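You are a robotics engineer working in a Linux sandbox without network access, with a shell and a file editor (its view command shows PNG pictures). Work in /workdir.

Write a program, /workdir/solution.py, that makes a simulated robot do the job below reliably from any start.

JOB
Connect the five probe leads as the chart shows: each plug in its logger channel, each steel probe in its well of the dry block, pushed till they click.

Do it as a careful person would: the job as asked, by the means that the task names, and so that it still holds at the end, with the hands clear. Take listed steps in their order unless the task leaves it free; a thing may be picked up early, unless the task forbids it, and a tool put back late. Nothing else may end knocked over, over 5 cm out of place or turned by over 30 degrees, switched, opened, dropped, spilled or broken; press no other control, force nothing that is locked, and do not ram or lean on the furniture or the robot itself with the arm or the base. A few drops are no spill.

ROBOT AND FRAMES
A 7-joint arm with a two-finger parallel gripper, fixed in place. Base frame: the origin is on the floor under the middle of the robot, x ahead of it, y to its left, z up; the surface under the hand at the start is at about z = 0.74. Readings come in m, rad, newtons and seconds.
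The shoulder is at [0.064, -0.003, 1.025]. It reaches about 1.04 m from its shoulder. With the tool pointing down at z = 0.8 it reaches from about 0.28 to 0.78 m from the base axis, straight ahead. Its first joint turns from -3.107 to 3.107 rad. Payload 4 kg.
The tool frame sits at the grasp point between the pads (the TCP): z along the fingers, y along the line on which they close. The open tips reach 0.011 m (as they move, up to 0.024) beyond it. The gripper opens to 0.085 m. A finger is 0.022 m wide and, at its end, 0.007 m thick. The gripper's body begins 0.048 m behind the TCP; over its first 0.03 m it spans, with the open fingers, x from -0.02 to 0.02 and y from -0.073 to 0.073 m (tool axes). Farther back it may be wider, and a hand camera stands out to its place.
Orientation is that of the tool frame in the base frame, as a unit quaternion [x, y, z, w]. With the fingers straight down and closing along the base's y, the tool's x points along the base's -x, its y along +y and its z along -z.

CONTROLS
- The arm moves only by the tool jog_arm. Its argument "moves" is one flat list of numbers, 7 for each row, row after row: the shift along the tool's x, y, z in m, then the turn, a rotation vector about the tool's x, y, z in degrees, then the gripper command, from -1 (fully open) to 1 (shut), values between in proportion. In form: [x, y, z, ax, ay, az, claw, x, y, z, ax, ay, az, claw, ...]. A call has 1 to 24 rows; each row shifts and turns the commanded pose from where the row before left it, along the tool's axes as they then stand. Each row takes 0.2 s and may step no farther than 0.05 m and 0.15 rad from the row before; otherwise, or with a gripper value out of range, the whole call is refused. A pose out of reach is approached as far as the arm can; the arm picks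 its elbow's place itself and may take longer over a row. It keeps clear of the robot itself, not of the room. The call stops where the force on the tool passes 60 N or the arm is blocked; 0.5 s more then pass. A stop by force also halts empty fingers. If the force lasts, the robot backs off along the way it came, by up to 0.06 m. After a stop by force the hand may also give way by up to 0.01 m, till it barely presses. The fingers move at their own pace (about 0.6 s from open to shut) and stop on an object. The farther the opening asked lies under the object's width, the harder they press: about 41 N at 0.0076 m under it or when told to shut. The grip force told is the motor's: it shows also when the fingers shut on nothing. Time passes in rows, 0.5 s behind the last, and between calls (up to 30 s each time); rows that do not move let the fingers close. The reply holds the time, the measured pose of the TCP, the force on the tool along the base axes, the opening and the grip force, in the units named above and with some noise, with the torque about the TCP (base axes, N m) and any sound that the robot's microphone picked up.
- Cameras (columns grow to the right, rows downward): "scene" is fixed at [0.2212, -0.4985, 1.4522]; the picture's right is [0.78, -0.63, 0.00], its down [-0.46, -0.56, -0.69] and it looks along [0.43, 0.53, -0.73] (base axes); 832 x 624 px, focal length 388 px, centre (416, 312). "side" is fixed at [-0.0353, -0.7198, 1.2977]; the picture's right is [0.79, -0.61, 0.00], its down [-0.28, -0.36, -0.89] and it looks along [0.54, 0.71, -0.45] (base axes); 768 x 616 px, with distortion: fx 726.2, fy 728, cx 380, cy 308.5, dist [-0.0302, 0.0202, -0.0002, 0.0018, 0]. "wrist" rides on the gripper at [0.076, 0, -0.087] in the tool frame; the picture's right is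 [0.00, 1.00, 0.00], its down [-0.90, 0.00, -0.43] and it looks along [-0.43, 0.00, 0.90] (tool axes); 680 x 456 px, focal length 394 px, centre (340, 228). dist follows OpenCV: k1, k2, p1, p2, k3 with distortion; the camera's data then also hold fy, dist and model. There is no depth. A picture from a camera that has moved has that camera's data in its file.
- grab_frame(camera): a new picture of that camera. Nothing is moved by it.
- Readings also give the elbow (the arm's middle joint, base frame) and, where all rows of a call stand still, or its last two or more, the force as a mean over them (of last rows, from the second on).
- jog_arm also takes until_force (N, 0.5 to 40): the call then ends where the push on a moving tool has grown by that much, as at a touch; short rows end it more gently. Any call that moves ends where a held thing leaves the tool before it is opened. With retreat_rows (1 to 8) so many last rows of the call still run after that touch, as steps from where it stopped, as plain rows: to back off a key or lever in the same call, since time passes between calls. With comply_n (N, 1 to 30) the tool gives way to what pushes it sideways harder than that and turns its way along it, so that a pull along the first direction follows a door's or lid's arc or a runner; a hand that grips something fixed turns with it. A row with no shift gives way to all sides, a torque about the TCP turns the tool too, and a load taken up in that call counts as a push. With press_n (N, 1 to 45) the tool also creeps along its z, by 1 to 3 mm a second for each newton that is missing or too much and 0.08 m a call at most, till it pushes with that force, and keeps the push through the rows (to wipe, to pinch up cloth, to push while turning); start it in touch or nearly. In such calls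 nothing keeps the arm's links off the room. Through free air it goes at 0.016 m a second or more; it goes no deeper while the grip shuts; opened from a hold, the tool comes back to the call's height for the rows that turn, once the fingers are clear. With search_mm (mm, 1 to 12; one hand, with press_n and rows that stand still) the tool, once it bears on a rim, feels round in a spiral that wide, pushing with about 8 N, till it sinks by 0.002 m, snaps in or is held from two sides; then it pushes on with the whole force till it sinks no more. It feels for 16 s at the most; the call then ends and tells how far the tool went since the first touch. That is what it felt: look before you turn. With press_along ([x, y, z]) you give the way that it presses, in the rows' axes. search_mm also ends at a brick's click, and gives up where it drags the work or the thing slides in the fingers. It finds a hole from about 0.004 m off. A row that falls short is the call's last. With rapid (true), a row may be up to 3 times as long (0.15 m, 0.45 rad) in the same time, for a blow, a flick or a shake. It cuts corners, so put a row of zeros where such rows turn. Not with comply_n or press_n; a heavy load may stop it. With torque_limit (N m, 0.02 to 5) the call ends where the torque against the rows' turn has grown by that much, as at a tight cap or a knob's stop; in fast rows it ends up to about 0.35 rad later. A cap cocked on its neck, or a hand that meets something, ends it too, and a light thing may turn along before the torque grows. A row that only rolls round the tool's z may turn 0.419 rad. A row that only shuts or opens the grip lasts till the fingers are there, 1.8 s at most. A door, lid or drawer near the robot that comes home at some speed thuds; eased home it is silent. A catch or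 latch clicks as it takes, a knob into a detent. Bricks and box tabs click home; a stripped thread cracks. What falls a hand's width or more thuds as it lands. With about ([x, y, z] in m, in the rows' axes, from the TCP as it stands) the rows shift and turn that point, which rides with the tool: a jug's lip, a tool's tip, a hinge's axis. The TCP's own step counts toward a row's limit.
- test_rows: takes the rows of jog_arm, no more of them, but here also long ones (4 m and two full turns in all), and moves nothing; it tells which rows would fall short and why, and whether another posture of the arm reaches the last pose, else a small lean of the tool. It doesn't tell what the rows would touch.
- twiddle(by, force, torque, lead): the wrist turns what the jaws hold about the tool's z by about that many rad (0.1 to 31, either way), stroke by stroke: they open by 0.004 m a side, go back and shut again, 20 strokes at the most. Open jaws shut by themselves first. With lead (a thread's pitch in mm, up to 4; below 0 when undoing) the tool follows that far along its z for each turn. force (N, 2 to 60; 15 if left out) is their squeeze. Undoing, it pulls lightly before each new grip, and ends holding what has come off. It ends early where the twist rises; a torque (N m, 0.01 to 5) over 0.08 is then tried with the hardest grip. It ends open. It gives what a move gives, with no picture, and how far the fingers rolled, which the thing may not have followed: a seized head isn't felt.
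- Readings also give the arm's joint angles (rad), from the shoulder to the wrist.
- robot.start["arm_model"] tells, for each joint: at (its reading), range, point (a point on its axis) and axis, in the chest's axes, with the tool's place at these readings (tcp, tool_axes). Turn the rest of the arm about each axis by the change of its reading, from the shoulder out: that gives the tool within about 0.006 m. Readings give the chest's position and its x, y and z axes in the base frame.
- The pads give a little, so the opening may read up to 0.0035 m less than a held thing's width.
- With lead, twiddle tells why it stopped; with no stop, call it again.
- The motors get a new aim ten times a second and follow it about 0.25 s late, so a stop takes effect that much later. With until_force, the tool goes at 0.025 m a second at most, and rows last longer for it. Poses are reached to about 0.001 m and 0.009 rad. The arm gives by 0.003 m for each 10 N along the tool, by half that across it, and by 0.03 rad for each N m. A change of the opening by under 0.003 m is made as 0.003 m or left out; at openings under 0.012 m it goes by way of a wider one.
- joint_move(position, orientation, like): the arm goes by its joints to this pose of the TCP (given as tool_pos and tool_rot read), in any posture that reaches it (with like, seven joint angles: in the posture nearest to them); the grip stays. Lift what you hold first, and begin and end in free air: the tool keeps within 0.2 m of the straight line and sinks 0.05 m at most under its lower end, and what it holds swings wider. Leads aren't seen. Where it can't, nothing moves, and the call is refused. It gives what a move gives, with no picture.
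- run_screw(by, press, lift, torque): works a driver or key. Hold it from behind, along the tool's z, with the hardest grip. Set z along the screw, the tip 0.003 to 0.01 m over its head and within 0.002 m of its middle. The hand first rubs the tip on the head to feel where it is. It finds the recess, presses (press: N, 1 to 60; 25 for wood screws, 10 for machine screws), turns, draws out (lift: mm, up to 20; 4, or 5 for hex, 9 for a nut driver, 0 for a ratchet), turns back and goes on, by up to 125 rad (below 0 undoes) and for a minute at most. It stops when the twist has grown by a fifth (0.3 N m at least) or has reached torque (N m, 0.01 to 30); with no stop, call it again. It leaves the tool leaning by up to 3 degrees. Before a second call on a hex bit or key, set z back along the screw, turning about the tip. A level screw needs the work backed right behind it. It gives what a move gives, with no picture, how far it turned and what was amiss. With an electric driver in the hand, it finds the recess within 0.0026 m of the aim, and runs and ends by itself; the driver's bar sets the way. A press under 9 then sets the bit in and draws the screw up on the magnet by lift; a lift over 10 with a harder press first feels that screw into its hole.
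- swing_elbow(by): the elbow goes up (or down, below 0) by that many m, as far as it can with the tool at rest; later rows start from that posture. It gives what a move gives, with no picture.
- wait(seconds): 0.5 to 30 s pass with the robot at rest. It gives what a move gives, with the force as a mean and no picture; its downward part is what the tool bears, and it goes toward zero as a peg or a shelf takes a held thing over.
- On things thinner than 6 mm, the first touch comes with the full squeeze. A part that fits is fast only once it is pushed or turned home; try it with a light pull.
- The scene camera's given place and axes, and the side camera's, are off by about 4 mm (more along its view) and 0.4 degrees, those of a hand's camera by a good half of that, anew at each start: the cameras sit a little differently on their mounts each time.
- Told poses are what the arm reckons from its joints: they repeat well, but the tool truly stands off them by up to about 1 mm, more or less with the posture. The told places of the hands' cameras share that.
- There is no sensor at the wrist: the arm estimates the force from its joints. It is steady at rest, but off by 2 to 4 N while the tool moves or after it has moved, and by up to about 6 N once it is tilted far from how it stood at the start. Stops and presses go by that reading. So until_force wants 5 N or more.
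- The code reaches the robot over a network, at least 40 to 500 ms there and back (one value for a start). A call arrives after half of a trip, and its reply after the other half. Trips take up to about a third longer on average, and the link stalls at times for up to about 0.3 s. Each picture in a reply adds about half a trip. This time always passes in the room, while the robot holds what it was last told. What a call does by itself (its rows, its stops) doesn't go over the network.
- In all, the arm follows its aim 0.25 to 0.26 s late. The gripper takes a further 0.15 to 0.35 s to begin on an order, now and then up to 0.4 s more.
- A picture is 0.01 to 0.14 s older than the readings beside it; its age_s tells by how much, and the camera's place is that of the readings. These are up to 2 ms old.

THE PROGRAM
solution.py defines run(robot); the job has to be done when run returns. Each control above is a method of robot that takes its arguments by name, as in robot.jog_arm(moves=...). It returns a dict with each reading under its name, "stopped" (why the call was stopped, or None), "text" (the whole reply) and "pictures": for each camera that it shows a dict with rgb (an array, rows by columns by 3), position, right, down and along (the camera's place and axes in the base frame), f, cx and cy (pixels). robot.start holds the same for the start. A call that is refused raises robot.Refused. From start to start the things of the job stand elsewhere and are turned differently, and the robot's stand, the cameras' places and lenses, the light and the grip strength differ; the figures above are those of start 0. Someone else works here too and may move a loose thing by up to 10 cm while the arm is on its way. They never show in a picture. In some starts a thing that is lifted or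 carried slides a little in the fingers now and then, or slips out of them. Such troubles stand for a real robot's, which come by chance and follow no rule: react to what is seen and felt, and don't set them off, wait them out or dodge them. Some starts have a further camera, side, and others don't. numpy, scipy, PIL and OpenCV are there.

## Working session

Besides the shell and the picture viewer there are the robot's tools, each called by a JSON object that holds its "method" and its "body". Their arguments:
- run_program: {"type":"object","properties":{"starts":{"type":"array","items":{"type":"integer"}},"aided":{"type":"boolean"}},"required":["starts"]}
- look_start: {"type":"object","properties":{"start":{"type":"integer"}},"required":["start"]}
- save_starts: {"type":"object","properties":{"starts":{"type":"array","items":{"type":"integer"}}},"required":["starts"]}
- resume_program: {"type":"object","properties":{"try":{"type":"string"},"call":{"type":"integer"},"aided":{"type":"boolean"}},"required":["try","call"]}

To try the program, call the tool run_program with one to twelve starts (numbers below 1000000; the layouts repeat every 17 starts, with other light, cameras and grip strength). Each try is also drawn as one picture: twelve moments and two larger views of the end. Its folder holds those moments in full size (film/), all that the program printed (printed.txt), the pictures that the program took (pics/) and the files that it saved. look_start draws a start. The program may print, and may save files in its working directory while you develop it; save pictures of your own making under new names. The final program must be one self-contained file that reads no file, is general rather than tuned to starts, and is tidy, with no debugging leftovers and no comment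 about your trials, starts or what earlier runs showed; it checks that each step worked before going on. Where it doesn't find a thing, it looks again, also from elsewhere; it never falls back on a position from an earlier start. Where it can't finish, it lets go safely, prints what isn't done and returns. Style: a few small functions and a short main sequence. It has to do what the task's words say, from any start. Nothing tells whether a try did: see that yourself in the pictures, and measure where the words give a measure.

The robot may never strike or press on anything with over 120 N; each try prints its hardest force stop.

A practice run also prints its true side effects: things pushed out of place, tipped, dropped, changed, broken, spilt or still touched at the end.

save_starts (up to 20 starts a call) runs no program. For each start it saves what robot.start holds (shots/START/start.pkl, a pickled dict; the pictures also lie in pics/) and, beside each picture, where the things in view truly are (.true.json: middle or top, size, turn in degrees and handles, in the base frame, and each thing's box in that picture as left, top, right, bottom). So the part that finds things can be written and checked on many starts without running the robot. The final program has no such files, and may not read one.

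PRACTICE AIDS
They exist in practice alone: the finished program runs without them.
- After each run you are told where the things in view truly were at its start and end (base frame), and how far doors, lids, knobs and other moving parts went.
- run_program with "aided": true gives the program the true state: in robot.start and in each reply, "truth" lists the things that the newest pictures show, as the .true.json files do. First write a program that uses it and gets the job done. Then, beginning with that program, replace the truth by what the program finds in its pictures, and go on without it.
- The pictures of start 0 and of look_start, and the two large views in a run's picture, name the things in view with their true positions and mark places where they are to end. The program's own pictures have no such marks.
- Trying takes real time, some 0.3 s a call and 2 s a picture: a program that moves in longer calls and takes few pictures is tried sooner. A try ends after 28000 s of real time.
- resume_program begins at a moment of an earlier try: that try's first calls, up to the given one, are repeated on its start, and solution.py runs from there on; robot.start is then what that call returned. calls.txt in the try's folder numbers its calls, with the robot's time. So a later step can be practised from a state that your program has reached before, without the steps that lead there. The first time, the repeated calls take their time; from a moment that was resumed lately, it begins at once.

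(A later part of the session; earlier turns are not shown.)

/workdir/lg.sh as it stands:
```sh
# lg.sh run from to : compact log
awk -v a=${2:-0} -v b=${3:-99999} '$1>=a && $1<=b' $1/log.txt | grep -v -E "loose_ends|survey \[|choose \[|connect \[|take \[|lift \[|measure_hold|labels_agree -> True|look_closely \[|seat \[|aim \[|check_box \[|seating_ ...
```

View /workdir/v/a.png

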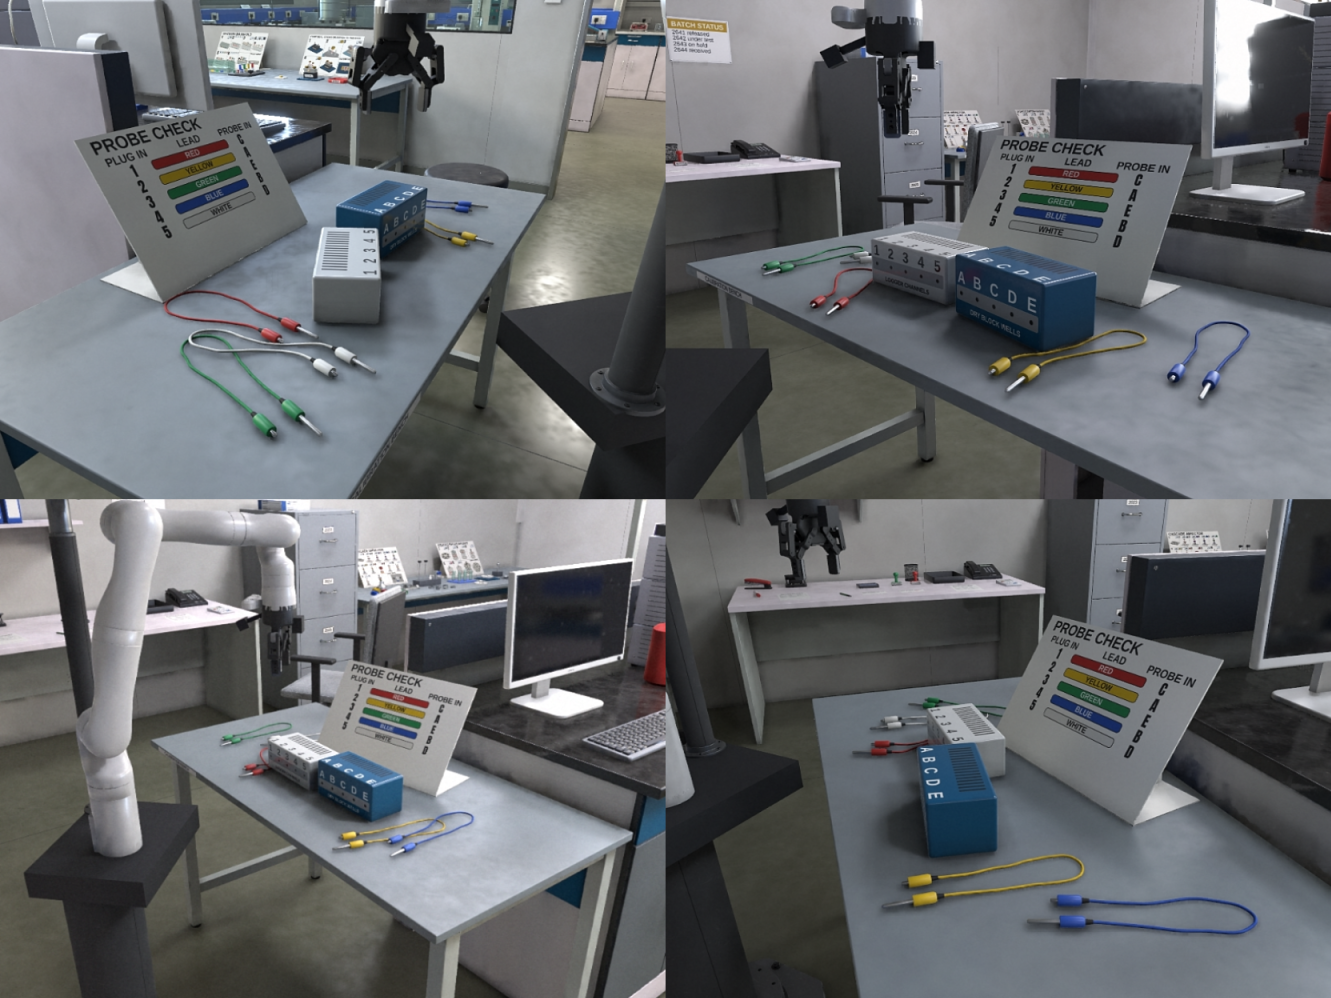

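```bash
cd /workdir; W=190 bash lg.sh runs/024_start23 355 620 | grep -v -E "^ *[0-9]+ [0-9.]+ \. \[|OPT|view|carry|aim|scene"
```

```text
 357 702.2 connect -> [white [0.2754 0.3087 0.74 ]]
 360 708.3 choose -> [G(E(white [0.286 0.2664] y1.93 q1385) P([0.2779 0.2751 0.7664] y-1.21 t0.00 r0.08) direct=False c5.20) [0.5406 0.0887 0.782 ]]
 369 731.7 look_closely -> G(E(white [0.2851 0.2676] y1.92 q2308) P([0.28 0.2774 0.7664] y-4.36 t0.00 r0.08) direct=False c5.43)
 373 742.0 take -> G(E(white [0.2851 0.2676] y1.92 q2308) P([0.2795 0.2783 0.7664] y-4.36 t0.01 r0.08) direct=False c5.43)
 374 743.6 lift -> H(white plug [-0.0028 -0. 0.0192] t0.008)
 374 743.6 set_down [ G(E(white [0.2851 0.2676] y1.92 q2308) P([0.2795 0.2783 0.7664] y-4.36 t0.01 r0.08) direct=False c5.43) [0.5406 0.0887 0.782 ]]
 379 766.6 set_down -> [ 0.6346 -0.0414 0.74 ]
 379 766.6 connect -> [white [ 0.6346 -0.0414 0.74 ]]
 382 771.6 choose -> [G(E(white [ 0.6107 -0.032 ] y0.30 q1717) P([ 0.6033 -0.0342 0.7663] y-5.98 t0.14 r0.00) direct=True c0.00) [0.5406 0.0887 0.782 ]]
 385 780.9 . SWIVEL [0.319, 0.805, 1.082, 0.911, -0.7, 1.813, -0.091] [0.6118, -0.0344, 1.05]
 386 786.4 . SWIVEL [0.599, 1.066, 1.454, 1.588, -1.199, 1.415, -1.885] [0.6031, -0.0353, 0.8761]
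 387 786.4 look_closely -> G(E(white [ 0.6121 -0.0307] y0.29 q1900) P([ 0.6047 -0.0329 0.7663] y-6.00 t0.14 r0.00) direct=True c0.00)
 390 795.5 take -> G(E(white [ 0.6121 -0.0307] y0.29 q1900) P([ 0.6043 -0.0325 0.7664] y-6.00 t0.14 r-0.00) direct=True c0.00)
 391 797.1 TRUE plug tip true-est [-2.9 -0.4 1.1] pitch true 0.0 est 0.0 dyaw 0.8
 391 797.1 lift -> H(white plug [-0.0201 -0. 0.0224] t0.139)
 392 802.9 . SWIVEL [1.333, 0.791, 1.948, 1.904, -0.614, 1.7, -1.812] [0.3338, 0.0835, 1.0117]
 398 813.6 TRUE plug tip true-est [-1.8 0.1 0.3] pitch true 0.0 est 0.3 dyaw 0.3
 398 813.6 line_up -> P([0.4574 0.262 0.8006] y-5.49 t0.14 r-0.35)
 398 813.6 enter [ P([0.4574 0.262 0.8006] y-5.49 t0.14 r-0.35) 0.0100]
 402 820.5 enter -> True
 408 828.6 push_home -> True
 412 837.1 . SWIVEL [1.466, 0.892, 1.56, 1.456, -0.895, 1.634, -1.993] [0.421, 0.3307, 0.9896]
 413 837.1 cable_in_front -> 15
 419 850.5 . SWIVEL [0.239, 1.007, 1.26, 0.471, -1.093, 1.751, -2.487] [0.7584, 0.0097, 1.0492]
 423 857.1 . SWIVEL [1.534, 0.627, 1.847, 1.763, -0.597, 1.574, -1.923] [0.3767, 0.1414, 1.0494]
 428 865.2 choose -> [G(E(blue [0.789 0.0368] y3.58 q2063) P([0.791 0.0378 0.7663] y-5.85 t0.14 r0.00) direct=False c3.18) [0.8056 0.0005 0.747 ]]
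 432 875.6 look_closely -> G(E(blue [0.7888 0.0363] y3.57 q1888) P([0.7908 0.0373 0.7663] y-5.86 t0.14 r0.00) direct=False c3.67)
 436 885.6 take -> G(E(blue [0.7888 0.0363] y3.57 q1888) P([0.7907 0.0363 0.767 ] y-5.86 t0.14 r0.01) direct=False c3.67)
 437 887.2 lift -> H(blue plug [0.0195 0. 0.0174] t0.145)
 437 887.2 set_down [ G(E(blue [0.7888 0.0363] y3.57 q1888) P([0.7907 0.0363 0.767 ] y-5.86 t0.14 r0.01) direct=False c3.67) [0.8056 0.0005 0.747 ]]
 441 902.3 set_down -> [ 0.6345 -0.0415 0.74 ]
 441 902.3 connect -> [blue [ 0.6345 -0.0415 0.74 ]]
 444 906.6 choose -> [G(E(blue [ 0.6281 -0.0422] y4.15 q815) P([ 0.6323 -0.0357 0.7663] y-2.14 t0.14 r0.00) direct=True c0.00) [ 0.6281 -0.0422 0.747 ]]
 449 919.1 look_closely -> G(E(blue [ 0.6282 -0.0431] y4.15 q2031) P([ 0.6323 -0.0366 0.7663] y-2.14 t0.14 r0.00) direct=True c0.00)
 452 928.5 take -> G(E(blue [ 0.6282 -0.0431] y4.15 q2031) P([ 0.6325 -0.0367 0.7664] y-2.13 t0.14 r-0.00) direct=True c0.00)
 455 931.2 long_pin_edges -> 0.009908389
 457 933.4 long_pin_edges -> 0.14561756
 459 935.7 long_pin_edges -> 0.21540457
 459 935.7 TRUE plug WRONG KIND tip true-est [-0.7 0.1 -0.5] pitch true 0.0 est 0.0 dyaw 0.2
 459 935.7 lift -> H(blue probe [-0.0197 -0. 0.0224] t0.142)
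 459 935.7 landing_spot -> [ 0.6336 -0.0556 0.74 ]
 470 965.4 TRUE plug WRONG KIND tip true-est [-1.2 0.5 -0.1] pitch true 0.0 est -0.3 dyaw 0.4
 470 965.4 line_up -> P([0.4736 0.139 0.8013] y-5.64 t0.15 r0.00)
 470 965.4 enter [ P([0.4736 0.139 0.8013] y-5.64 t0.15 r0.00) 0.0400]
 475 973.5 enter -> True
 491 995.0 push_home -> False
 491 995.0 draw_out [ P([0.4736 0.139 0.8013] y-5.64 t0.15 r0.00) 0.0400]
 510 1020.4 draw_out -> True
 511 1022.0 !! seat the blue probe did not click into its socket
 511 1022.0 set_down [ G(E(blue [ 0.6282 -0.0431] y4.15 q2031) P([ 0.6325 -0.0367 0.7664] y-2.13 t0.14 r-0.00) direct=True c0.00) [ 0.6336 -0.0556 0.74 ]]
 515 1037.8 set_down -> [ 0.6646 -0.0152 0.74 ]
 515 1037.8 !! connect the blue probe did not click into its socket
 522 1050.8 box moved probe [0.6 1.5] -0.67
 522 1050.8 comb [ blue probe]
 541 1092.3 choose -> [G(E(blue [ 0.5752 -0.0257] y1.84 q1912) P([ 0.5772 -0.0331 0.7663] y-4.44 t0.14 r0.00) direct=True c0.00) [ 0.6652 -0.0135 0.747 ]]
 544 1101.4 look_closely -> G(E(blue [ 0.5756 -0.025 ] y1.85 q1912) P([ 0.5777 -0.0325 0.7663] y-4.43 t0.14 r0.00) direct=True c0.00)
 548 1111.8 take -> G(E(blue [ 0.5756 -0.025 ] y1.85 q1912) P([ 0.5782 -0.0323 0.7667] y-4.43 t0.14 r-0.00) direct=True c0.00)
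 551 1114.5 long_pin_edges -> 0.8469043
 553 1116.6 long_pin_edges -> 0.73048156
 555 1118.8 long_pin_edges -> 0.6703448
 555 1118.8 TRUE probe tip true-est [-1.1 -0.2 -0.1] pitch true 0.0 est -0.1 dyaw -0.0
 555 1118.8 lift -> H(blue probe [-0.0197 0. 0.0227] t0.140)
 555 1118.8 landing_spot -> [0.2465 0.3906 0.74 ]
 567 1156.4 TRUE probe tip true-est [-1.2 0.2 0.8] pitch true 0.0 est -0.2 dyaw 0.1
 567 1156.4 line_up -> P([0.4756 0.1413 0.8014] y-5.65 t0.15 r0.00)
 567 1156.4 enter [ P([0.4756 0.1413 0.8014] y-5.65 t0.15 r0.00) 0.0400]
 569 1160.6 enter -> False
 569 1160.6 draw_out [ P([0.4756 0.1413 0.8014] y-5.65 t0.15 r0.00) 0.0400]
 572 1165.4 draw_out -> True
 574 1166.9 TRUE probe tip true-est [-1.5 0.6 0.8] pitch true 1.0 est 0.2 dyaw -0.4
 574 1166.9 line_up -> P([0.4752 0.1415 0.8017] y-5.65 t0.15 r0.00)
 574 1166.9 enter [ P([0.4744 0.1427 0.8009] y-5.65 t0.15 r0.00) 0.0400]
 577 1172.5 enter -> True
 589 1188.5 push_home -> True
 594 1196.2 connect -> [blue [0.2465 0.3906 0.74 ]]
 597 1202.7 choose -> [G(E(blue [0.2757 0.3722] y1.90 q1035) P([0.2782 0.3649 0.7663] y-4.38 t0.14 r0.00) direct=True c0.00) [0.4935 0.1547 0.782 ]]
 601 1209.0 look_closely -> G(E(blue [0.2748 0.3743] y1.95 q1578) P([0.2776 0.3671 0.7663] y-4.33 t0.14 r0.00) direct=True c0.00)
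 605 1219.1 take -> G(E(blue [0.2748 0.3743] y1.95 q1578) P([0.2775 0.3675 0.7666] y-4.33 t0.14 r0.00) direct=True c0.00)
 606 1220.7 TRUE plug tip true-est [-2.4 -0.2 6.4] pitch true 10.0 est 0.0 dyaw -5.9
 606 1220.7 lift -> H(blue plug [-0.0193 0. 0.0226] t0.143)
 612 1233.2 TRUE plug tip true-est [-1.6 0. 0.5] pitch true 10.0 est 11.1 dyaw -6.0
 612 1233.2 !! line_up the blue plug has slid too far in the fingers
 612 1233.2 !! seat the blue plug has slid too far in the fingers
 612 1233.2 set_down [ G(E(blue [0.2748 0.3743] y1.95 q1578) P([0.2775 0.3675 0.7666] y-4.33 t0.14 r0.00) direct=True c0.00) [0.4935 0.1547 0.782 ]]
 616 1250.2 set_down -> [0.2465 0.3906 0.74 ]
 616 1250.2 !! connect the blue plug has slid too far in the fingers
```

```bash
cd /workdir && ls && wc -l src/*
```

```text
S.py
_s.py
build.py
cal.pkl
collect.py
data.py
dbg.py
e_1.py
e_2.py
e_3.py
e_4.py
e_5.py
e_6.py
ed.py
endm.py
exp
geo.py
kind.pkl
last.sh
lg.sh
lib0.py
log.txt
mkres.py
mont.py
mounts.pkl
ov.py
pics
pm.py
pv.py
runs
shots
sol018.py
sol023.py
sol024.py
solution.py
src
start0
sumr.sh
t_box.py
t_cal.py
t_cal2.py
t_chart.py
t_chart2.py
t_col.py
t_cov.py
t_cov2.py
t_cov3.py
t_crop.py
t_depth.py
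t_drape.py
t_end.py
t_fc.py
t_gap.py
t_hold.py
t_kind.py
t_kind2.py
t_kind3.py
t_kind4.py
t_kind5.py
t_land.py
t_lean.py
t_miss.py
t_pin.py
t_push.py
t_push2.py
t_roll.py
t_seat.py
t_sym.py
t_top.py
t_x.py
v
x1.py
x2.py
x3.py
xlib.py
  100 src/a_base.py
   27 src/a_hand.py
  110 src/b_view.py
  147 src/c_boxes.py
   75 src/d_ends.py
   74 src/e_chart.py
  183 src/f_arm.py
  157 src/g_bench.py
   60 src/g_hold.py
  116 src/h_grasp.py
   78 src/i_carry.py
  183 src/j_seat.py
   99 src/k_main.py
 1409 total
```

```bash
cd /workdir && cat src/a_base.py src/a_hand.py src/f_arm.py
```

```text
"""Connects five probe leads: each plug to its logger channel, each probe to its dry block well.

The hand camera finds the two boxes and the lead ends. An end is gripped by its barrel from above, with the
camera on the cable side, so that pin and socket can both be seen between the fingers.
Lengths are in metres and angles in radians.
"""
from collections import Counter
from contextlib import suppress
from dataclasses import dataclass, replace
from functools import cache
from itertools import combinations, permutations, product

import cv2
import numpy as np
from scipy.ndimage import map_coordinates
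from scipy.optimize import least_squares, minimize
from scipy.spatial.transform import Rotation

TABLE = 0.74
UP = np.array([0.0, 0.0, 1.0])
COLOURS = ("red", "yellow", "green", "blue", "white")
OTHER = {"plug": "probe", "probe": "plug"}

BARREL_LENGTH, BARREL_RADIUS, BOOT_LENGTH, PIN_RADIUS = 0.030, 0.007, 0.010, 0.003
PIN_LENGTH = {"plug": 0.010, "probe": 0.040}
RIMS = ((-0.0407, 0.00175), (-0.0306, 0.0035), (-0.0005, 0.007))

LABELS = {"plug": "12345", "probe": "ABCDE"}
BOX_WIDTH, BOX_DEPTH = 0.2, 0.1
BOX_HEIGHT = {"plug": 0.087, "probe": 0.102}
SOCKET_Z, SOCKET_PITCH, SOCKET_RADIUS = TABLE + 0.042, 0.04, 0.0032

CHART_WIDTH, CHART_HEIGHT, CHART_FOOT, CHART_SLOPE = 0.42, 0.30, 0.006, np.radians(60)
CHART_ROWS, CHART_COLUMN, BAR_LENGTH = 0.222 - 0.03 * np.arange(5), 0.137, 0.193

CLEAR_HEIGHT, HANG_HEIGHT = TABLE + 0.31, TABLE + 0.62
HANG_OFFSET = 0.06
GRIP_BEHIND, GRIP_TILT, GRIP_OPENING = 0.02, 0.14, 0.024

FINGERS_MIDDLE = np.array([0.011, 0.0, -0.008])
CAMERA_PLACE = np.array([0.0755, 0.0, -0.0868])
CAMERA_AXES = np.array([[0.0, 1.0, 0.0], [-0.90283, 0.0, -0.43], [-0.43, 0.0, 0.90283]])


# ---------------------------------------------------------------- geometry

def unit(v):
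    return v / np.linalg.norm(v, axis=-1, keepdims=True)


def heading(yaw, pitch=0.0):
    return np.array([np.cos(yaw) * np.cos(pitch), np.sin(yaw) * np.cos(pitch), np.sin(pitch)])


def left_of(yaw):
    return heading(yaw + np.pi / 2)


def yaw_of(v):
    return np.arctan2(v[1], v[0])


def nearest_turn(angle, to):
    return to + (angle - to + np.pi) % (2 * np.pi) - np.pi


def at_height(point, z):
    return np.concatenate([np.asarray(point)[..., :2], np.full(np.shape(point)[:-1] + (1,), z)], axis=-1)


def flat_distance(a, b):
    return np.linalg.norm((np.asarray(a) - b)[..., :2], axis=-1)


def sample(image, uv):
    return map_coordinates(image, [uv[..., 1], uv[..., 0]], order=1, mode="nearest")


def blur(image, sigma):
    return cv2.GaussianBlur(image, (0, 0), sigma)


def ramp(x, low, high):
    return np.clip((x - low) / (high - low), 0, 1)


def peak(values):
    """The index of the maximum, with its fraction."""
    top = np.clip(values.argmax(), 1, len(values) - 2)
    before, middle, after = values[top - 1:top + 2]
    return top + np.clip((before - after) / min(2 * (before - 2 * middle + after), -1e-9), -1, 1)


def climb(score, start, steps):
    """The nearby maximum of score, and the score there."""
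    start, steps = np.asarray(start, float), np.asarray(steps, float)
    simplex = np.vstack([np.zeros(len(steps)), np.eye(len(steps))])
    best = minimize(lambda u: -score(start + u * steps), simplex[0], method="Nelder-Mead",
                    options={"initial_simplex": simplex, "xatol": 0.02, "fatol": 1e-4})
    return start + best.x * steps, -best.fun
# ---------------------------------------------------------------- the hand's shape

def finger_reach(opening):
    return np.interp(opening, [0.026, 0.055, 0.085], [0.024, 0.020, 0.011])


def hand_parts(opening):
    """The hand as convex parts in the tool frame, each given by two level rectangles (x0, x1, y0, y1, z)."""
    gap, tip, knuckle = opening / 2, finger_reach(opening), np.interp(opening, [0.024, 0.085], [0.065, 0.074])
    finger = [[(-0.011, 0.011, gap, gap + 0.007, tip), (-0.012, 0.012, gap, gap + 0.014, tip - 0.039)],
              [(-0.02, 0.02, gap + 0.002, gap + 0.014, tip - 0.039), (-0.02, 0.02, 0.005, 0.02, -0.08)],
              [(-0.014, 0.014, gap + 0.003, gap + 0.029, tip - 0.044), (-0.014, 0.014, 0.02, knuckle, -0.065)],
              [(-0.02, 0.02, 0.02, knuckle, -0.065), (-0.038, 0.038, 0, 0.05, -0.095)]]
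    body = [[(-0.038, 0.038, -0.038, 0.038, -0.095), (-0.048, 0.048, -0.048, 0.048, -0.3)],
            [(-0.057, -0.035, -0.017, 0.017, z) for z in (-0.082, -0.115)],
            [(0.063, 0.098, -0.017, 0.017, z) for z in (-0.082, -0.118)],
            [(0.035, 0.08, -0.045, 0.045, z) for z in (-0.135, -0.165)]]
    parts = np.array([[[(x, y, r[4]) for x, y in ((r[0], r[2]), (r[1], r[2]), (r[1], r[3]), (r[0], r[3]))] for r in part]
                      for part in finger + finger + body])
    parts[:len(finger), ..., 1] *= -1
    return parts


def hand_points(opening):
    """Points along the edges of the hand's parts, in the tool frame."""
    rings = np.linspace(*hand_parts(opening).swapaxes(0, 1), 6)
    return np.linspace(rings, np.roll(rings, 1, axis=2), 3, endpoint=False).reshape(-1, 3)
# ---------------------------------------------------------------- the arm

@dataclass
class Pose:
    """The tool: its -x points along yaw, tilt leans the fingers that way and roll turns them about that line."""
    place: np.ndarray
    yaw: float
    tilt: float = 0.0
    roll: float = 0.0

    @staticmethod
    def of(place, axes, near):
        yaw, roll, lean_back = Rotation.from_matrix(axes * [-1, 1, -1]).as_euler("ZXY")
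        return Pose(place, nearest_turn(yaw, near), -lean_back, roll)

    @property
    def axes(self):
        return Rotation.from_euler("ZXY", [self.yaw, self.roll, -self.tilt]).as_matrix() * [-1, 1, -1]

    def shifted(self, by):
        return replace(self, place=self.place + by)

    def at_height(self, z):
        return replace(self, place=at_height(self.place, z))

    def from_tool(self, points):
        return self.place + points @ self.axes.T


class Mishap(Exception):
    """A step did not work."""


class Arm:
    """The robot's controls in terms of poses. Yaw is counted on through full turns, as the last joint is."""
    UPPER_ARM, FOREARM, WRIST_TO_TOOL = 0.4208, 0.3143, 0.3095

    def __init__(self, robot):
        self.robot, self.reading, self.claw, self.snaps = robot, robot.start, -1.0, 0
        self.shoulder = robot.start["chest position"] + at_height(robot.start["arm_model"]["point"][0], 0)

    @property
    def pose(self):
        place, axes = np.array(self.reading["tool_pos"]), Rotation.from_quat(self.reading["tool_rot"]).as_matrix()
        return Pose.of(place, axes, self.azimuth(place) + self.reading["joint angles"][6] - np.pi)

    @property
    def force(self):
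        return np.array(self.reading["wrist_force"])

    @property
    def opening(self):
        return self.reading["opening"]

    def azimuth(self, place):
        return yaw_of(place - self.shoulder)

    def polar(self, radius, azimuth, z):
        return at_height(self.shoulder + radius * heading(azimuth), z)

    def strain(self, pose):
        """Infinite out of reach with the elbow up; else how near the upper arm is to upright, where it may flip over."""
        fingers = pose.axes[:, 2]
        wrist = pose.place - self.WRIST_TO_TOOL * fingers - self.shoulder
        span = np.linalg.norm(wrist)
        if not 0.255 < span < 0.722:
            return np.inf
        upper, fore = (np.arccos((span ** 2 + near ** 2 - far ** 2) / (2 * span * near))
                       for near, far in permutations((self.UPPER_ARM, self.FOREARM)))
        rise = np.arcsin(wrist[2] / span)
        return max(rise + upper - 1.47, 0) if heading(yaw_of(wrist), rise - fore) @ fingers > np.cos(1.85) else np.inf

    def leaned(self, pose):
        """The pose, with the fingers leaning from or to the shoulder as little as takes the strain off the arm."""
        best, least = pose, np.inf
        for lean in sorted(np.arange(-20, 55) * 0.02, key=abs):
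            if abs(lean) >= least:
                break
            turn = Rotation.from_rotvec(-lean * left_of(self.azimuth(pose.place))).as_matrix()
            leaning = Pose.of(pose.place, turn @ pose.axes, pose.yaw)
            cost = abs(lean) + 8 * self.strain(leaning)
            if cost < least:
                best, least = leaning, cost
        return best

    def wound(self, pose, near=None):
        """The pose with the count of turns that suits the last joint, and if that allows, is close to near."""
        def cost(yaw):
            last_joint = yaw - self.azimuth(pose.place) + np.pi
            return 8 * max(abs(last_joint) - 2.9, 0) + 0.4 * abs(yaw - (self.pose.yaw if near is None else near))

        return replace(pose, yaw=min(pose.yaw + 2 * np.pi * np.arange(-3, 4), key=cost))

    def eased(self, yaw, place):
        """The yaw closest to this one and to the present one that leaves the last joint well inside its range."""
        return np.clip(nearest_turn(yaw, self.pose.yaw), self.azimuth(place) - 2 * np.pi + 0.4, self.azimuth(place) - 0.4)

    def between(self, start, goal, step, swing=False):
        """Poses a row apart from start to goal: along a straight line, or swinging round the shoulder."""
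        ends = np.array([[*p.place, p.yaw, p.tilt, p.roll, flat_distance(p.place, self.shoulder), self.azimuth(p.place)]
                         for p in (start, goal)])
        change = ends[1] - ends[0]
        length = np.linalg.norm([change[2], change[6], change[7] * ends[:, 6].max()] if swing else change[:3])
        count = int(max(length / step, np.abs(change[3:6]).sum() / 0.14)) + 1
        return [Pose(self.polar(v[6], v[7], v[2]) if swing else v[:3], *v[3:6])
                for v in np.linspace(*ends, count + 1)[1:]]

    def jog(self, rows, **options):
        """Runs the rows; False if they were stopped or fell short."""
        for first in range(0, len(rows), 24):
            moves = [value for row in rows[first:first + 24] for value in (*map(float, row), self.claw)]
            self.reading = self.robot.jog_arm(moves=moves, **options)
            self.snaps += "snap" in str(self.reading.get("heard"))
            if self.reading["stopped"] or "out of reach" in self.reading["text"]:
                return False
        return True

    def go(self, *goals, step=0.045, **options):
        """Goes straight through the goals; False if it was stopped."""
        poses = [self.pose]
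        for goal in goals:
            poses += self.between(poses[-1], goal, step)
        return self.jog([[*(b.place - a.place) @ a.axes, *Rotation.from_matrix(a.axes.T @ b.axes).as_rotvec(degrees=True)]
                         for a, b in zip(poses, poses[1:])], **options)

    def fly(self, *goals, step=0.04, swing=False):
        """Goes through free air, leaning where the reach asks for it."""
        for _ in range(2):
            poses = [self.pose]
            for goal in goals:
                poses += self.between(poses[-1], goal, step, swing)
            if self.go(*map(self.leaned, poses[1:])):
                return
            if self.reading["stopped"]:
                break
            with suppress(self.robot.Refused):
                self.reading = self.robot.swing_elbow(by=0.3)
            goals = goals[np.argmin([np.linalg.norm(goal.place - self.pose.place) for goal in goals]):]
        raise Mishap(f"the arm did not get through ({self.reading['stopped'] or 'out of reach'})")

    def travel(self, goal):
        """With an empty hand: goes up over everything on the table, round to the goal and down to it."""
        height = max(goal.place[2], CLEAR_HEIGHT)
        if abs(self.reading["joint angles"][0] - self.azimuth(self.pose.place)) > 1.5:
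            self.take_stance()
        if self.pose.place[2] < CLEAR_HEIGHT - 0.01:
            self.fly(self.pose.at_height(CLEAR_HEIGHT))
        self.fly(goal.at_height(height), goal, swing=True)

    def take_stance(self):
        """Brings the arm into the posture that all later moves start from: elbow up, hand high."""
        self.fly(self.pose.at_height(max(self.pose.place[2], TABLE + 0.38)))
        for azimuth in np.clip(self.azimuth(self.pose.place), -0.6, 1.1) + np.array([0, -0.4, 0.4, -0.8]):
            pose = Pose(self.polar(0.38, azimuth, TABLE + 0.38), azimuth - 0.5)
            with suppress(self.robot.Refused):
                self.reading = self.robot.joint_move(position=pose.place.tolist(), like=[azimuth, 0.2, 0, 1.6, 0, 1.3, 2.6],
                                                     orientation=Rotation.from_matrix(pose.axes).as_quat().tolist())
                return

    def settle(self, goal):
        """Corrects the last small miss of the goal."""
        for _ in range(3):
            if np.abs(self.pose.place - goal.place).max() > 0.0005:
                self.go(goal)
        if np.abs(self.pose.place - goal.place).max() > 0.002 or np.abs(self.pose.axes - goal.axes).max() > 0.03:
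            raise Mishap("the arm fell short of its goal")

    @property
    def holding(self):
        return self.claw > 0.9 and self.opening > 0.002

    def release(self):
        """Opens the fingers, after lowering what they hold till it bears."""
        if self.holding:
            self.go(self.pose.at_height(TABLE + 0.026), step=0.01, until_force=7)
        self.open_to(GRIP_OPENING)

    def open_to(self, width):
        self.claw = 1 - 2 * float(width) / 0.085
        self.jog([np.zeros(6)])

    def view(self, lens):
        return View(self.robot.grab_frame(camera="wrist")["pictures"]["wrist"], lens, self.opening)
```

```bash
cd /workdir && cat src/j_seat.py src/k_main.py
```

```text
# ---------------------------------------------------------------- pushing an end home

def aim(arm, bench, hold):
    """The socket's place as the camera sees it from the aiming pose."""
    box, index = bench.boxes[hold.kind], bench.wiring[hold.colour, hold.kind]
    filled = [bench.wiring[key] for key in bench.seated if key[1] == hold.kind]
    start, views = arm.pose, []
    for side in (0, 0.01, -0.01):
        if side:
            arm.fly(start.shifted(side * left_of(box.yaw) - 0.015 * heading(box.yaw)))
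        views.append(arm.view(bench.lens))
        seen = [sighting for sighting in sightings(views, box, 0.004) if sighting[1] not in filled]
        if labels_agree(views[-1], box) and (len(seen) > 1 or index in [number for _, number, _ in seen]):
            return box.socket(index) + np.median([view.on_level(pixel, SOCKET_Z) - box.socket(number)
                                                  for view, number, pixel in seen], axis=0)
    raise Mishap(f"the socket for the {hold.colour} {hold.kind} does not show where it was")


def home_pose(arm, bench, hold, socket):
    """The tool's pose at which the held end is home, the hand leaning as little as keeps it off both boxes."""
    box, neighbour, hand = bench.boxes[hold.kind], bench.boxes[OTHER[hold.kind]], hand_points(GRIP_OPENING)
    tip, yaw = socket + PIN_LENGTH[hold.kind] * heading(box.yaw), nearest_turn(box.yaw, arm.pose.yaw)
    for tilt in hold.tilt + np.arange(0, 0.061, 0.01):
        poses = [hold.pose_for(tip, yaw, tilt, roll) for roll in np.linspace(-0.5, 0.5, 21)]
        home = max(poses, key=lambda pose: min(neighbour.distance(pose.from_tool(hand)).min(), 0.012) - 0.005 * abs(pose.roll))
        if tilt < 0.55 and box.distance(home.from_tool(hand)).min() > 0.0005:
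            return home
    raise Mishap(f"the {hold.colour} {hold.kind} has slid too far in the fingers")


def line_up(arm, bench, hold, socket):
    """From in front of the socket: the home pose for the socket and for the end as the camera now sees them."""
    yaw, view = bench.boxes[hold.kind].yaw, arm.view(bench.lens)
    pixel = find_hole(view, socket, yaw, 0.0025)
    if pixel is not None:
        socket = view.place + view.ray(pixel) * ((socket - view.place) @ heading(yaw)) / (view.ray(pixel) @ heading(yaw))
    return home_pose(arm, bench, measure_hold(view, hold), socket)


def depth_short(arm, home):
    return (home.place - arm.pose.place) @ heading(home.yaw)


def enter(arm, home, length):
    """Brings the pin gently into the socket; False if something stops it before its tip is in."""
    way, inside = heading(home.yaw), min(length / 2, 0.011)
    if not arm.go(home.shifted(-(length + 0.006) * way), step=0.005, until_force=9):
        return False
    arm.settle(home.shifted(-(length + 0.005) * way))
    return arm.go(home.shifted((inside - length) * way), step=0.002, until_force=6) or length - depth_short(arm, home) > inside - 0.003


def shove(arm, home, length, at_rest=0):
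    """A step along the socket that also gives way to any force across it and keeps the tool straight, lest the pin bind."""
    way, axes, force = heading(home.yaw), arm.pose.axes, arm.force - at_rest
    shift = length * way + 0.0003 * (force - (force @ way) * way)
    arm.jog([[*shift @ axes, *0.6 * Rotation.from_matrix(axes.T @ home.axes).as_rotvec(degrees=True)], np.zeros(6)])


def push_home(arm, home):
    """Pushes on till the catch is heard, then lets the push off. False if it stays silent."""
    way, snaps, at_rest = heading(home.yaw), arm.snaps, arm.force
    for _ in range(25):
        if arm.snaps > snaps or depth_short(arm, home) < -0.007 or -arm.force @ way > 50:
            break
        shove(arm, home, 0.004, at_rest)
    for _ in range(2):
        shove(arm, home, (arm.force - at_rest) @ way / 2500, at_rest)
    return arm.snaps > snaps


def draw_out(arm, home, length):
    """Draws the pin back out of the socket, unless that takes a pull that would move the box."""
    way = heading(home.yaw)
    for _ in range(30):
        if depth_short(arm, home) > length + 0.003:
            return True
        if arm.force @ way > 19:
            break
        shove(arm, home, -0.003)
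    shove(arm, home, arm.force @ way / 2500)
    return False


def let_go(arm):
    """Opens the fingers on a seated end and draws them off it."""
    arm.open_to(GRIP_OPENING)
    back = arm.pose.shifted(-0.003 * heading(arm.pose.yaw))
    clear = back.shifted(-0.025 * back.axes[:, 2] - 0.002 * heading(back.yaw))
    arm.fly(back, clear, clear.shifted(0.08 * UP - 0.004 * heading(back.yaw)), step=0.025)


def seat(arm, bench, hold):
    """From the aiming pose: pushes the held end into its socket and lets go. One that sticks part way is left there."""
    check_held(arm)
    socket, length = aim(arm, bench, hold), PIN_LENGTH[hold.kind]
    home = home_pose(arm, bench, hold, socket)
    ready = home.shifted(-(length + 0.014) * heading(home.yaw))
    arm.fly(ready.at_height(arm.pose.place[2]), ready.shifted(0.075 * UP))
    if not arm.go(ready, step=0.01, until_force=9):
        raise Mishap("something is in the way in front of the socket")
    for left, up in ((0, 0), (1.4, -0.8), (-1.4, -0.8), (0, 1.7), (0, -3), (2.8, 0.5), (-2.8, 0.5), (0, 3.7)):
        check_held(arm)
        home = line_up(arm, bench, hold, socket).shifted((left * left_of(home.yaw) + up * UP) / 1000)
        entered = enter(arm, home, length)
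        clicked = entered and push_home(arm, home)
        if clicked or not draw_out(arm, home, length):
            bench.seated[hold.colour, hold.kind] = clicked
            return let_go(arm)
        arm.go(ready, step=0.004)
        if entered:
            break
    bench.suspects.add((hold.colour, hold.kind))
    raise Mishap(f"the {hold.colour} {hold.kind} did not click into its socket")


def seating_gap(bench, view, colour, kind):
    """How far the barrel stands off its socket; None if no barrel shows there."""
    yaw, mask = bench.boxes[kind].yaw, blur(barrel_mask(view, colour), 1.2)

    def middle(gap):
        return bench.socket(colour, kind) - (gap + BARREL_LENGTH / 2) * heading(yaw)

    def fit(gap):
        rear = End(colour, middle(gap) + 0.003 * UP, yaw).patch(0.001, 0.007, ahead=-BARREL_LENGTH / 2)
        light = np.log(view.warp(view.rgb, rear).max(axis=2) + 10)
        return outline_contrast(view, mask, middle(gap), yaw) + 0.4 * (light[9:].mean() - light[:6].mean())

    gap = max(np.arange(-0.003, PIN_LENGTH[kind], 0.0005), key=fit)
    return gap if outline_contrast(view, mask, middle(gap), yaw) > 0.35 else None


def press_again(arm, bench, colour, kind, gap):
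    """Takes an end that stands off its socket by the gap and pushes it home."""
    bench.presses[colour, kind] += 1
    grip = Pose(np.zeros(3), 0, GRIP_TILT)
    hold = Hold(colour, kind, np.array([0, 0, 0.02]) + GRIP_BEHIND * heading(0) @ grip.axes, GRIP_TILT)
    home = arm.wound(home_pose(arm, bench, hold, bench.socket(colour, kind)))
    grip = home.shifted(-gap * heading(home.yaw))
    arm.open_to(GRIP_OPENING)
    arm.travel(grip.shifted(-0.1 * grip.axes[:, 2]))
    if arm.go(grip, step=0.01, until_force=7):
        arm.open_to(0)
        bench.seated[colour, kind] |= push_home(arm, home)
    let_go(arm)


def cable_in_front(bench, view, colour, kind):
    """How many square millimetres of the connected leads' cables show close in front of that socket."""
    yaw = bench.boxes[kind].yaw
    points = grid(bench.socket(colour, kind) - 0.027 * heading(yaw), left_of(yaw), heading(yaw), 0.014, 0.018, 0.001)
    return sum((view.warp(view.mask(other), points) > 0.6).sum() for other in COLOURS if not bench.loose(other))


def comb(arm, bench, colour, kind):
    """With shut fingers, draws away any cable that hangs in front of that socket, where it would be pinched."""
    bench.suspects.discard((colour, kind))
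    bench.combings[colour, kind] += 1
    box, hand = bench.boxes[kind], hand_points(0)
    poses = [Pose(at_height(bench.socket(colour, kind) - 0.02 * heading(box.yaw), TABLE + 0.04), box.yaw, 0.2, roll)
             for roll in np.linspace(-0.4, 0.4, 9)]
    pose = arm.wound(max(poses, key=lambda p: min(bench.boxes[OTHER[kind]].distance(p.from_tool(hand)).min(), 0.012) - 0.005 * abs(p.roll)))
    arm.open_to(0)
    arm.travel(pose.shifted(0.12 * UP))
    arm.go(pose, step=0.01, until_force=8)
    arm.go(arm.pose.shifted(-0.07 * heading(box.yaw)), step=0.01, until_force=7)
    arm.fly(arm.pose.shifted(0.12 * UP))
    arm.open_to(GRIP_OPENING)


def inspect(arm, bench, kind):
    """Looks at a box's sockets. An end that stands off is pushed again, and one that has come out is struck off."""
    view = check_box(arm, bench, kind)
    for colour in COLOURS:
        if kind in bench.loose(colour):
            if (colour, kind) in bench.suspects or cable_in_front(bench, view, colour, kind) > 25 * 3 ** bench.combings[colour, kind]:
                comb(arm, bench, colour, kind)
            continue
        gap = seating_gap(bench, view, colour, kind)
        if gap is None and find_hole(view, bench.socket(colour, kind), bench.boxes[kind].yaw, 0.002) is not None:
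            del bench.seated[colour, kind]
        elif ((gap or 0) > 0.004 or not bench.seated[colour, kind]) and bench.presses[colour, kind] < 2:
            press_again(arm, bench, colour, kind, max(gap or 0, 0))
# ---------------------------------------------------------------- the job

def options(arm, bench, views, colour):
    """(cost, grasp, place of the lead's other end) for each loose end of the lead that the views show."""
    seated = [bench.socket(colour, kind) for kind in OTHER if (colour, kind) in bench.seated]
    ends, found = loose_ends(bench, colour, views)[:3], []
    for rank, end in enumerate(ends):
        grasp = plan_grasp(arm, bench, views, end)
        other_end = (seated + [other.middle for other in ends if other is not end] + [end.middle])[0]
        doubt = 8 * (rank >= 2 - len(seated)) + 8 * ramp(end.quality, 600, 200) + 3 * (len(seated + ends) < 2)
        if grasp:
            found.append((doubt + grasp.cost, grasp, other_end))
    return found


def lateness(bench, end):
    """A lead that is begun comes first, then one that lies before the sockets, then those that no other lies on."""
    if len(bench.loose(end.colour)) == 1:
        return -10
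    aside = bench.aside(end.middle)
    return 6 * aside + 7 * ramp(aside, 0.21, 0.28) + min(covering(bench, bench.views, end.colour) / 10, 5)


def choose(arm, bench, laid, failures):
    """The grasp to make next and the place of that lead's other end. A lead that was just laid down comes first."""
    if laid:
        found = options(arm, bench, [look_at(arm, bench, laid[1], TABLE + 0.27)], laid[0])
        if found and min(cost for cost, _, _ in found) < 7:
            return min(found, key=lambda option: option[0])[1:]
    begun = {colour for colour in COLOURS if len(bench.loose(colour)) == 1}
    for wider in (False, True):
        survey(arm, bench, wider)
        found = [option for colour in COLOURS if bench.loose(colour) for option in options(arm, bench, bench.views, colour)]
        if found and begun <= {grasp.end.colour for cost, grasp, _ in found if cost < 8}:
            break
    if not found:
        raise Mishap("no further end could be found and taken")
    return min(found, key=lambda option: option[0] + lateness(bench, option[1].end) + 3 * failures[option[1].end.colour])[1:]


def connect(arm, bench, grasp, other_end):
    """Takes an end and seats it, or lays it where it can be taken better. Returns where a loose end was laid, if one was."""
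    grasp = take(arm, bench, grasp)
    try:
        hold = lift(arm, bench, grasp)
        if not grasp.direct:
            return hold.colour, set_down(arm, bench, grasp, other_end)
        first = len(bench.loose(hold.colour)) == 2
        if first:
            free_end, other_end = other_end, landing_spot(arm, bench, hold, other_end)
            carry_hanging(arm, bench, hold, free_end, other_end)
        else:
            carry_tethered(arm, other_end, aiming_pose(arm, bench, hold))
        seat(arm, bench, hold)
    except Mishap:
        if arm.holding:
            set_down(arm, bench, grasp, other_end)
        raise
    for kind in [hold.kind] if first else [hold.kind, OTHER[hold.kind]]:
        inspect(arm, bench, kind)
    return (hold.colour, other_end) if first else None


def connect_all(arm, bench):
    """Seats one end after the other. After a mishap it lets go, looks at both boxes and starts afresh."""
    failures, laid, upset = Counter(), None, False
    for _ in range(45):
        colour = None
        try:
            if upset:
                arm.release()
                for kind in OTHER:
                    inspect(arm, bench, kind)
            if len(bench.seated) == len(bench.wiring):
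                return
            grasp, other_end = choose(arm, bench, laid, failures)
            colour = grasp.end.colour
            laid, upset = connect(arm, bench, grasp, other_end), False
        except Mishap as mishap:
            failures[colour] += 1
            if failures[None] > 3 or failures.total() > 14:
                raise
            print(f"Trying again: {mishap}.")
            laid, upset = None, True


def run(robot):
    arm, bench = Arm(robot), Bench()
    try:
        arm.take_stance()
        find_boxes(arm, bench)
        study_chart(arm, bench)
        connect_all(arm, bench)
    except (Mishap, robot.Refused) as mishap:
        print(f"Stopped: {mishap}.")
    arm.release()
    arm.go(arm.pose.at_height(max(arm.pose.place[2], CLEAR_HEIGHT)))
    left = [f"{colour} {kind}" for colour in COLOURS for kind in OTHER if not bench.seated.get((colour, kind))]
    print(f"Not connected: {', '.join(left)}." if left else "All five leads are connected.")
```

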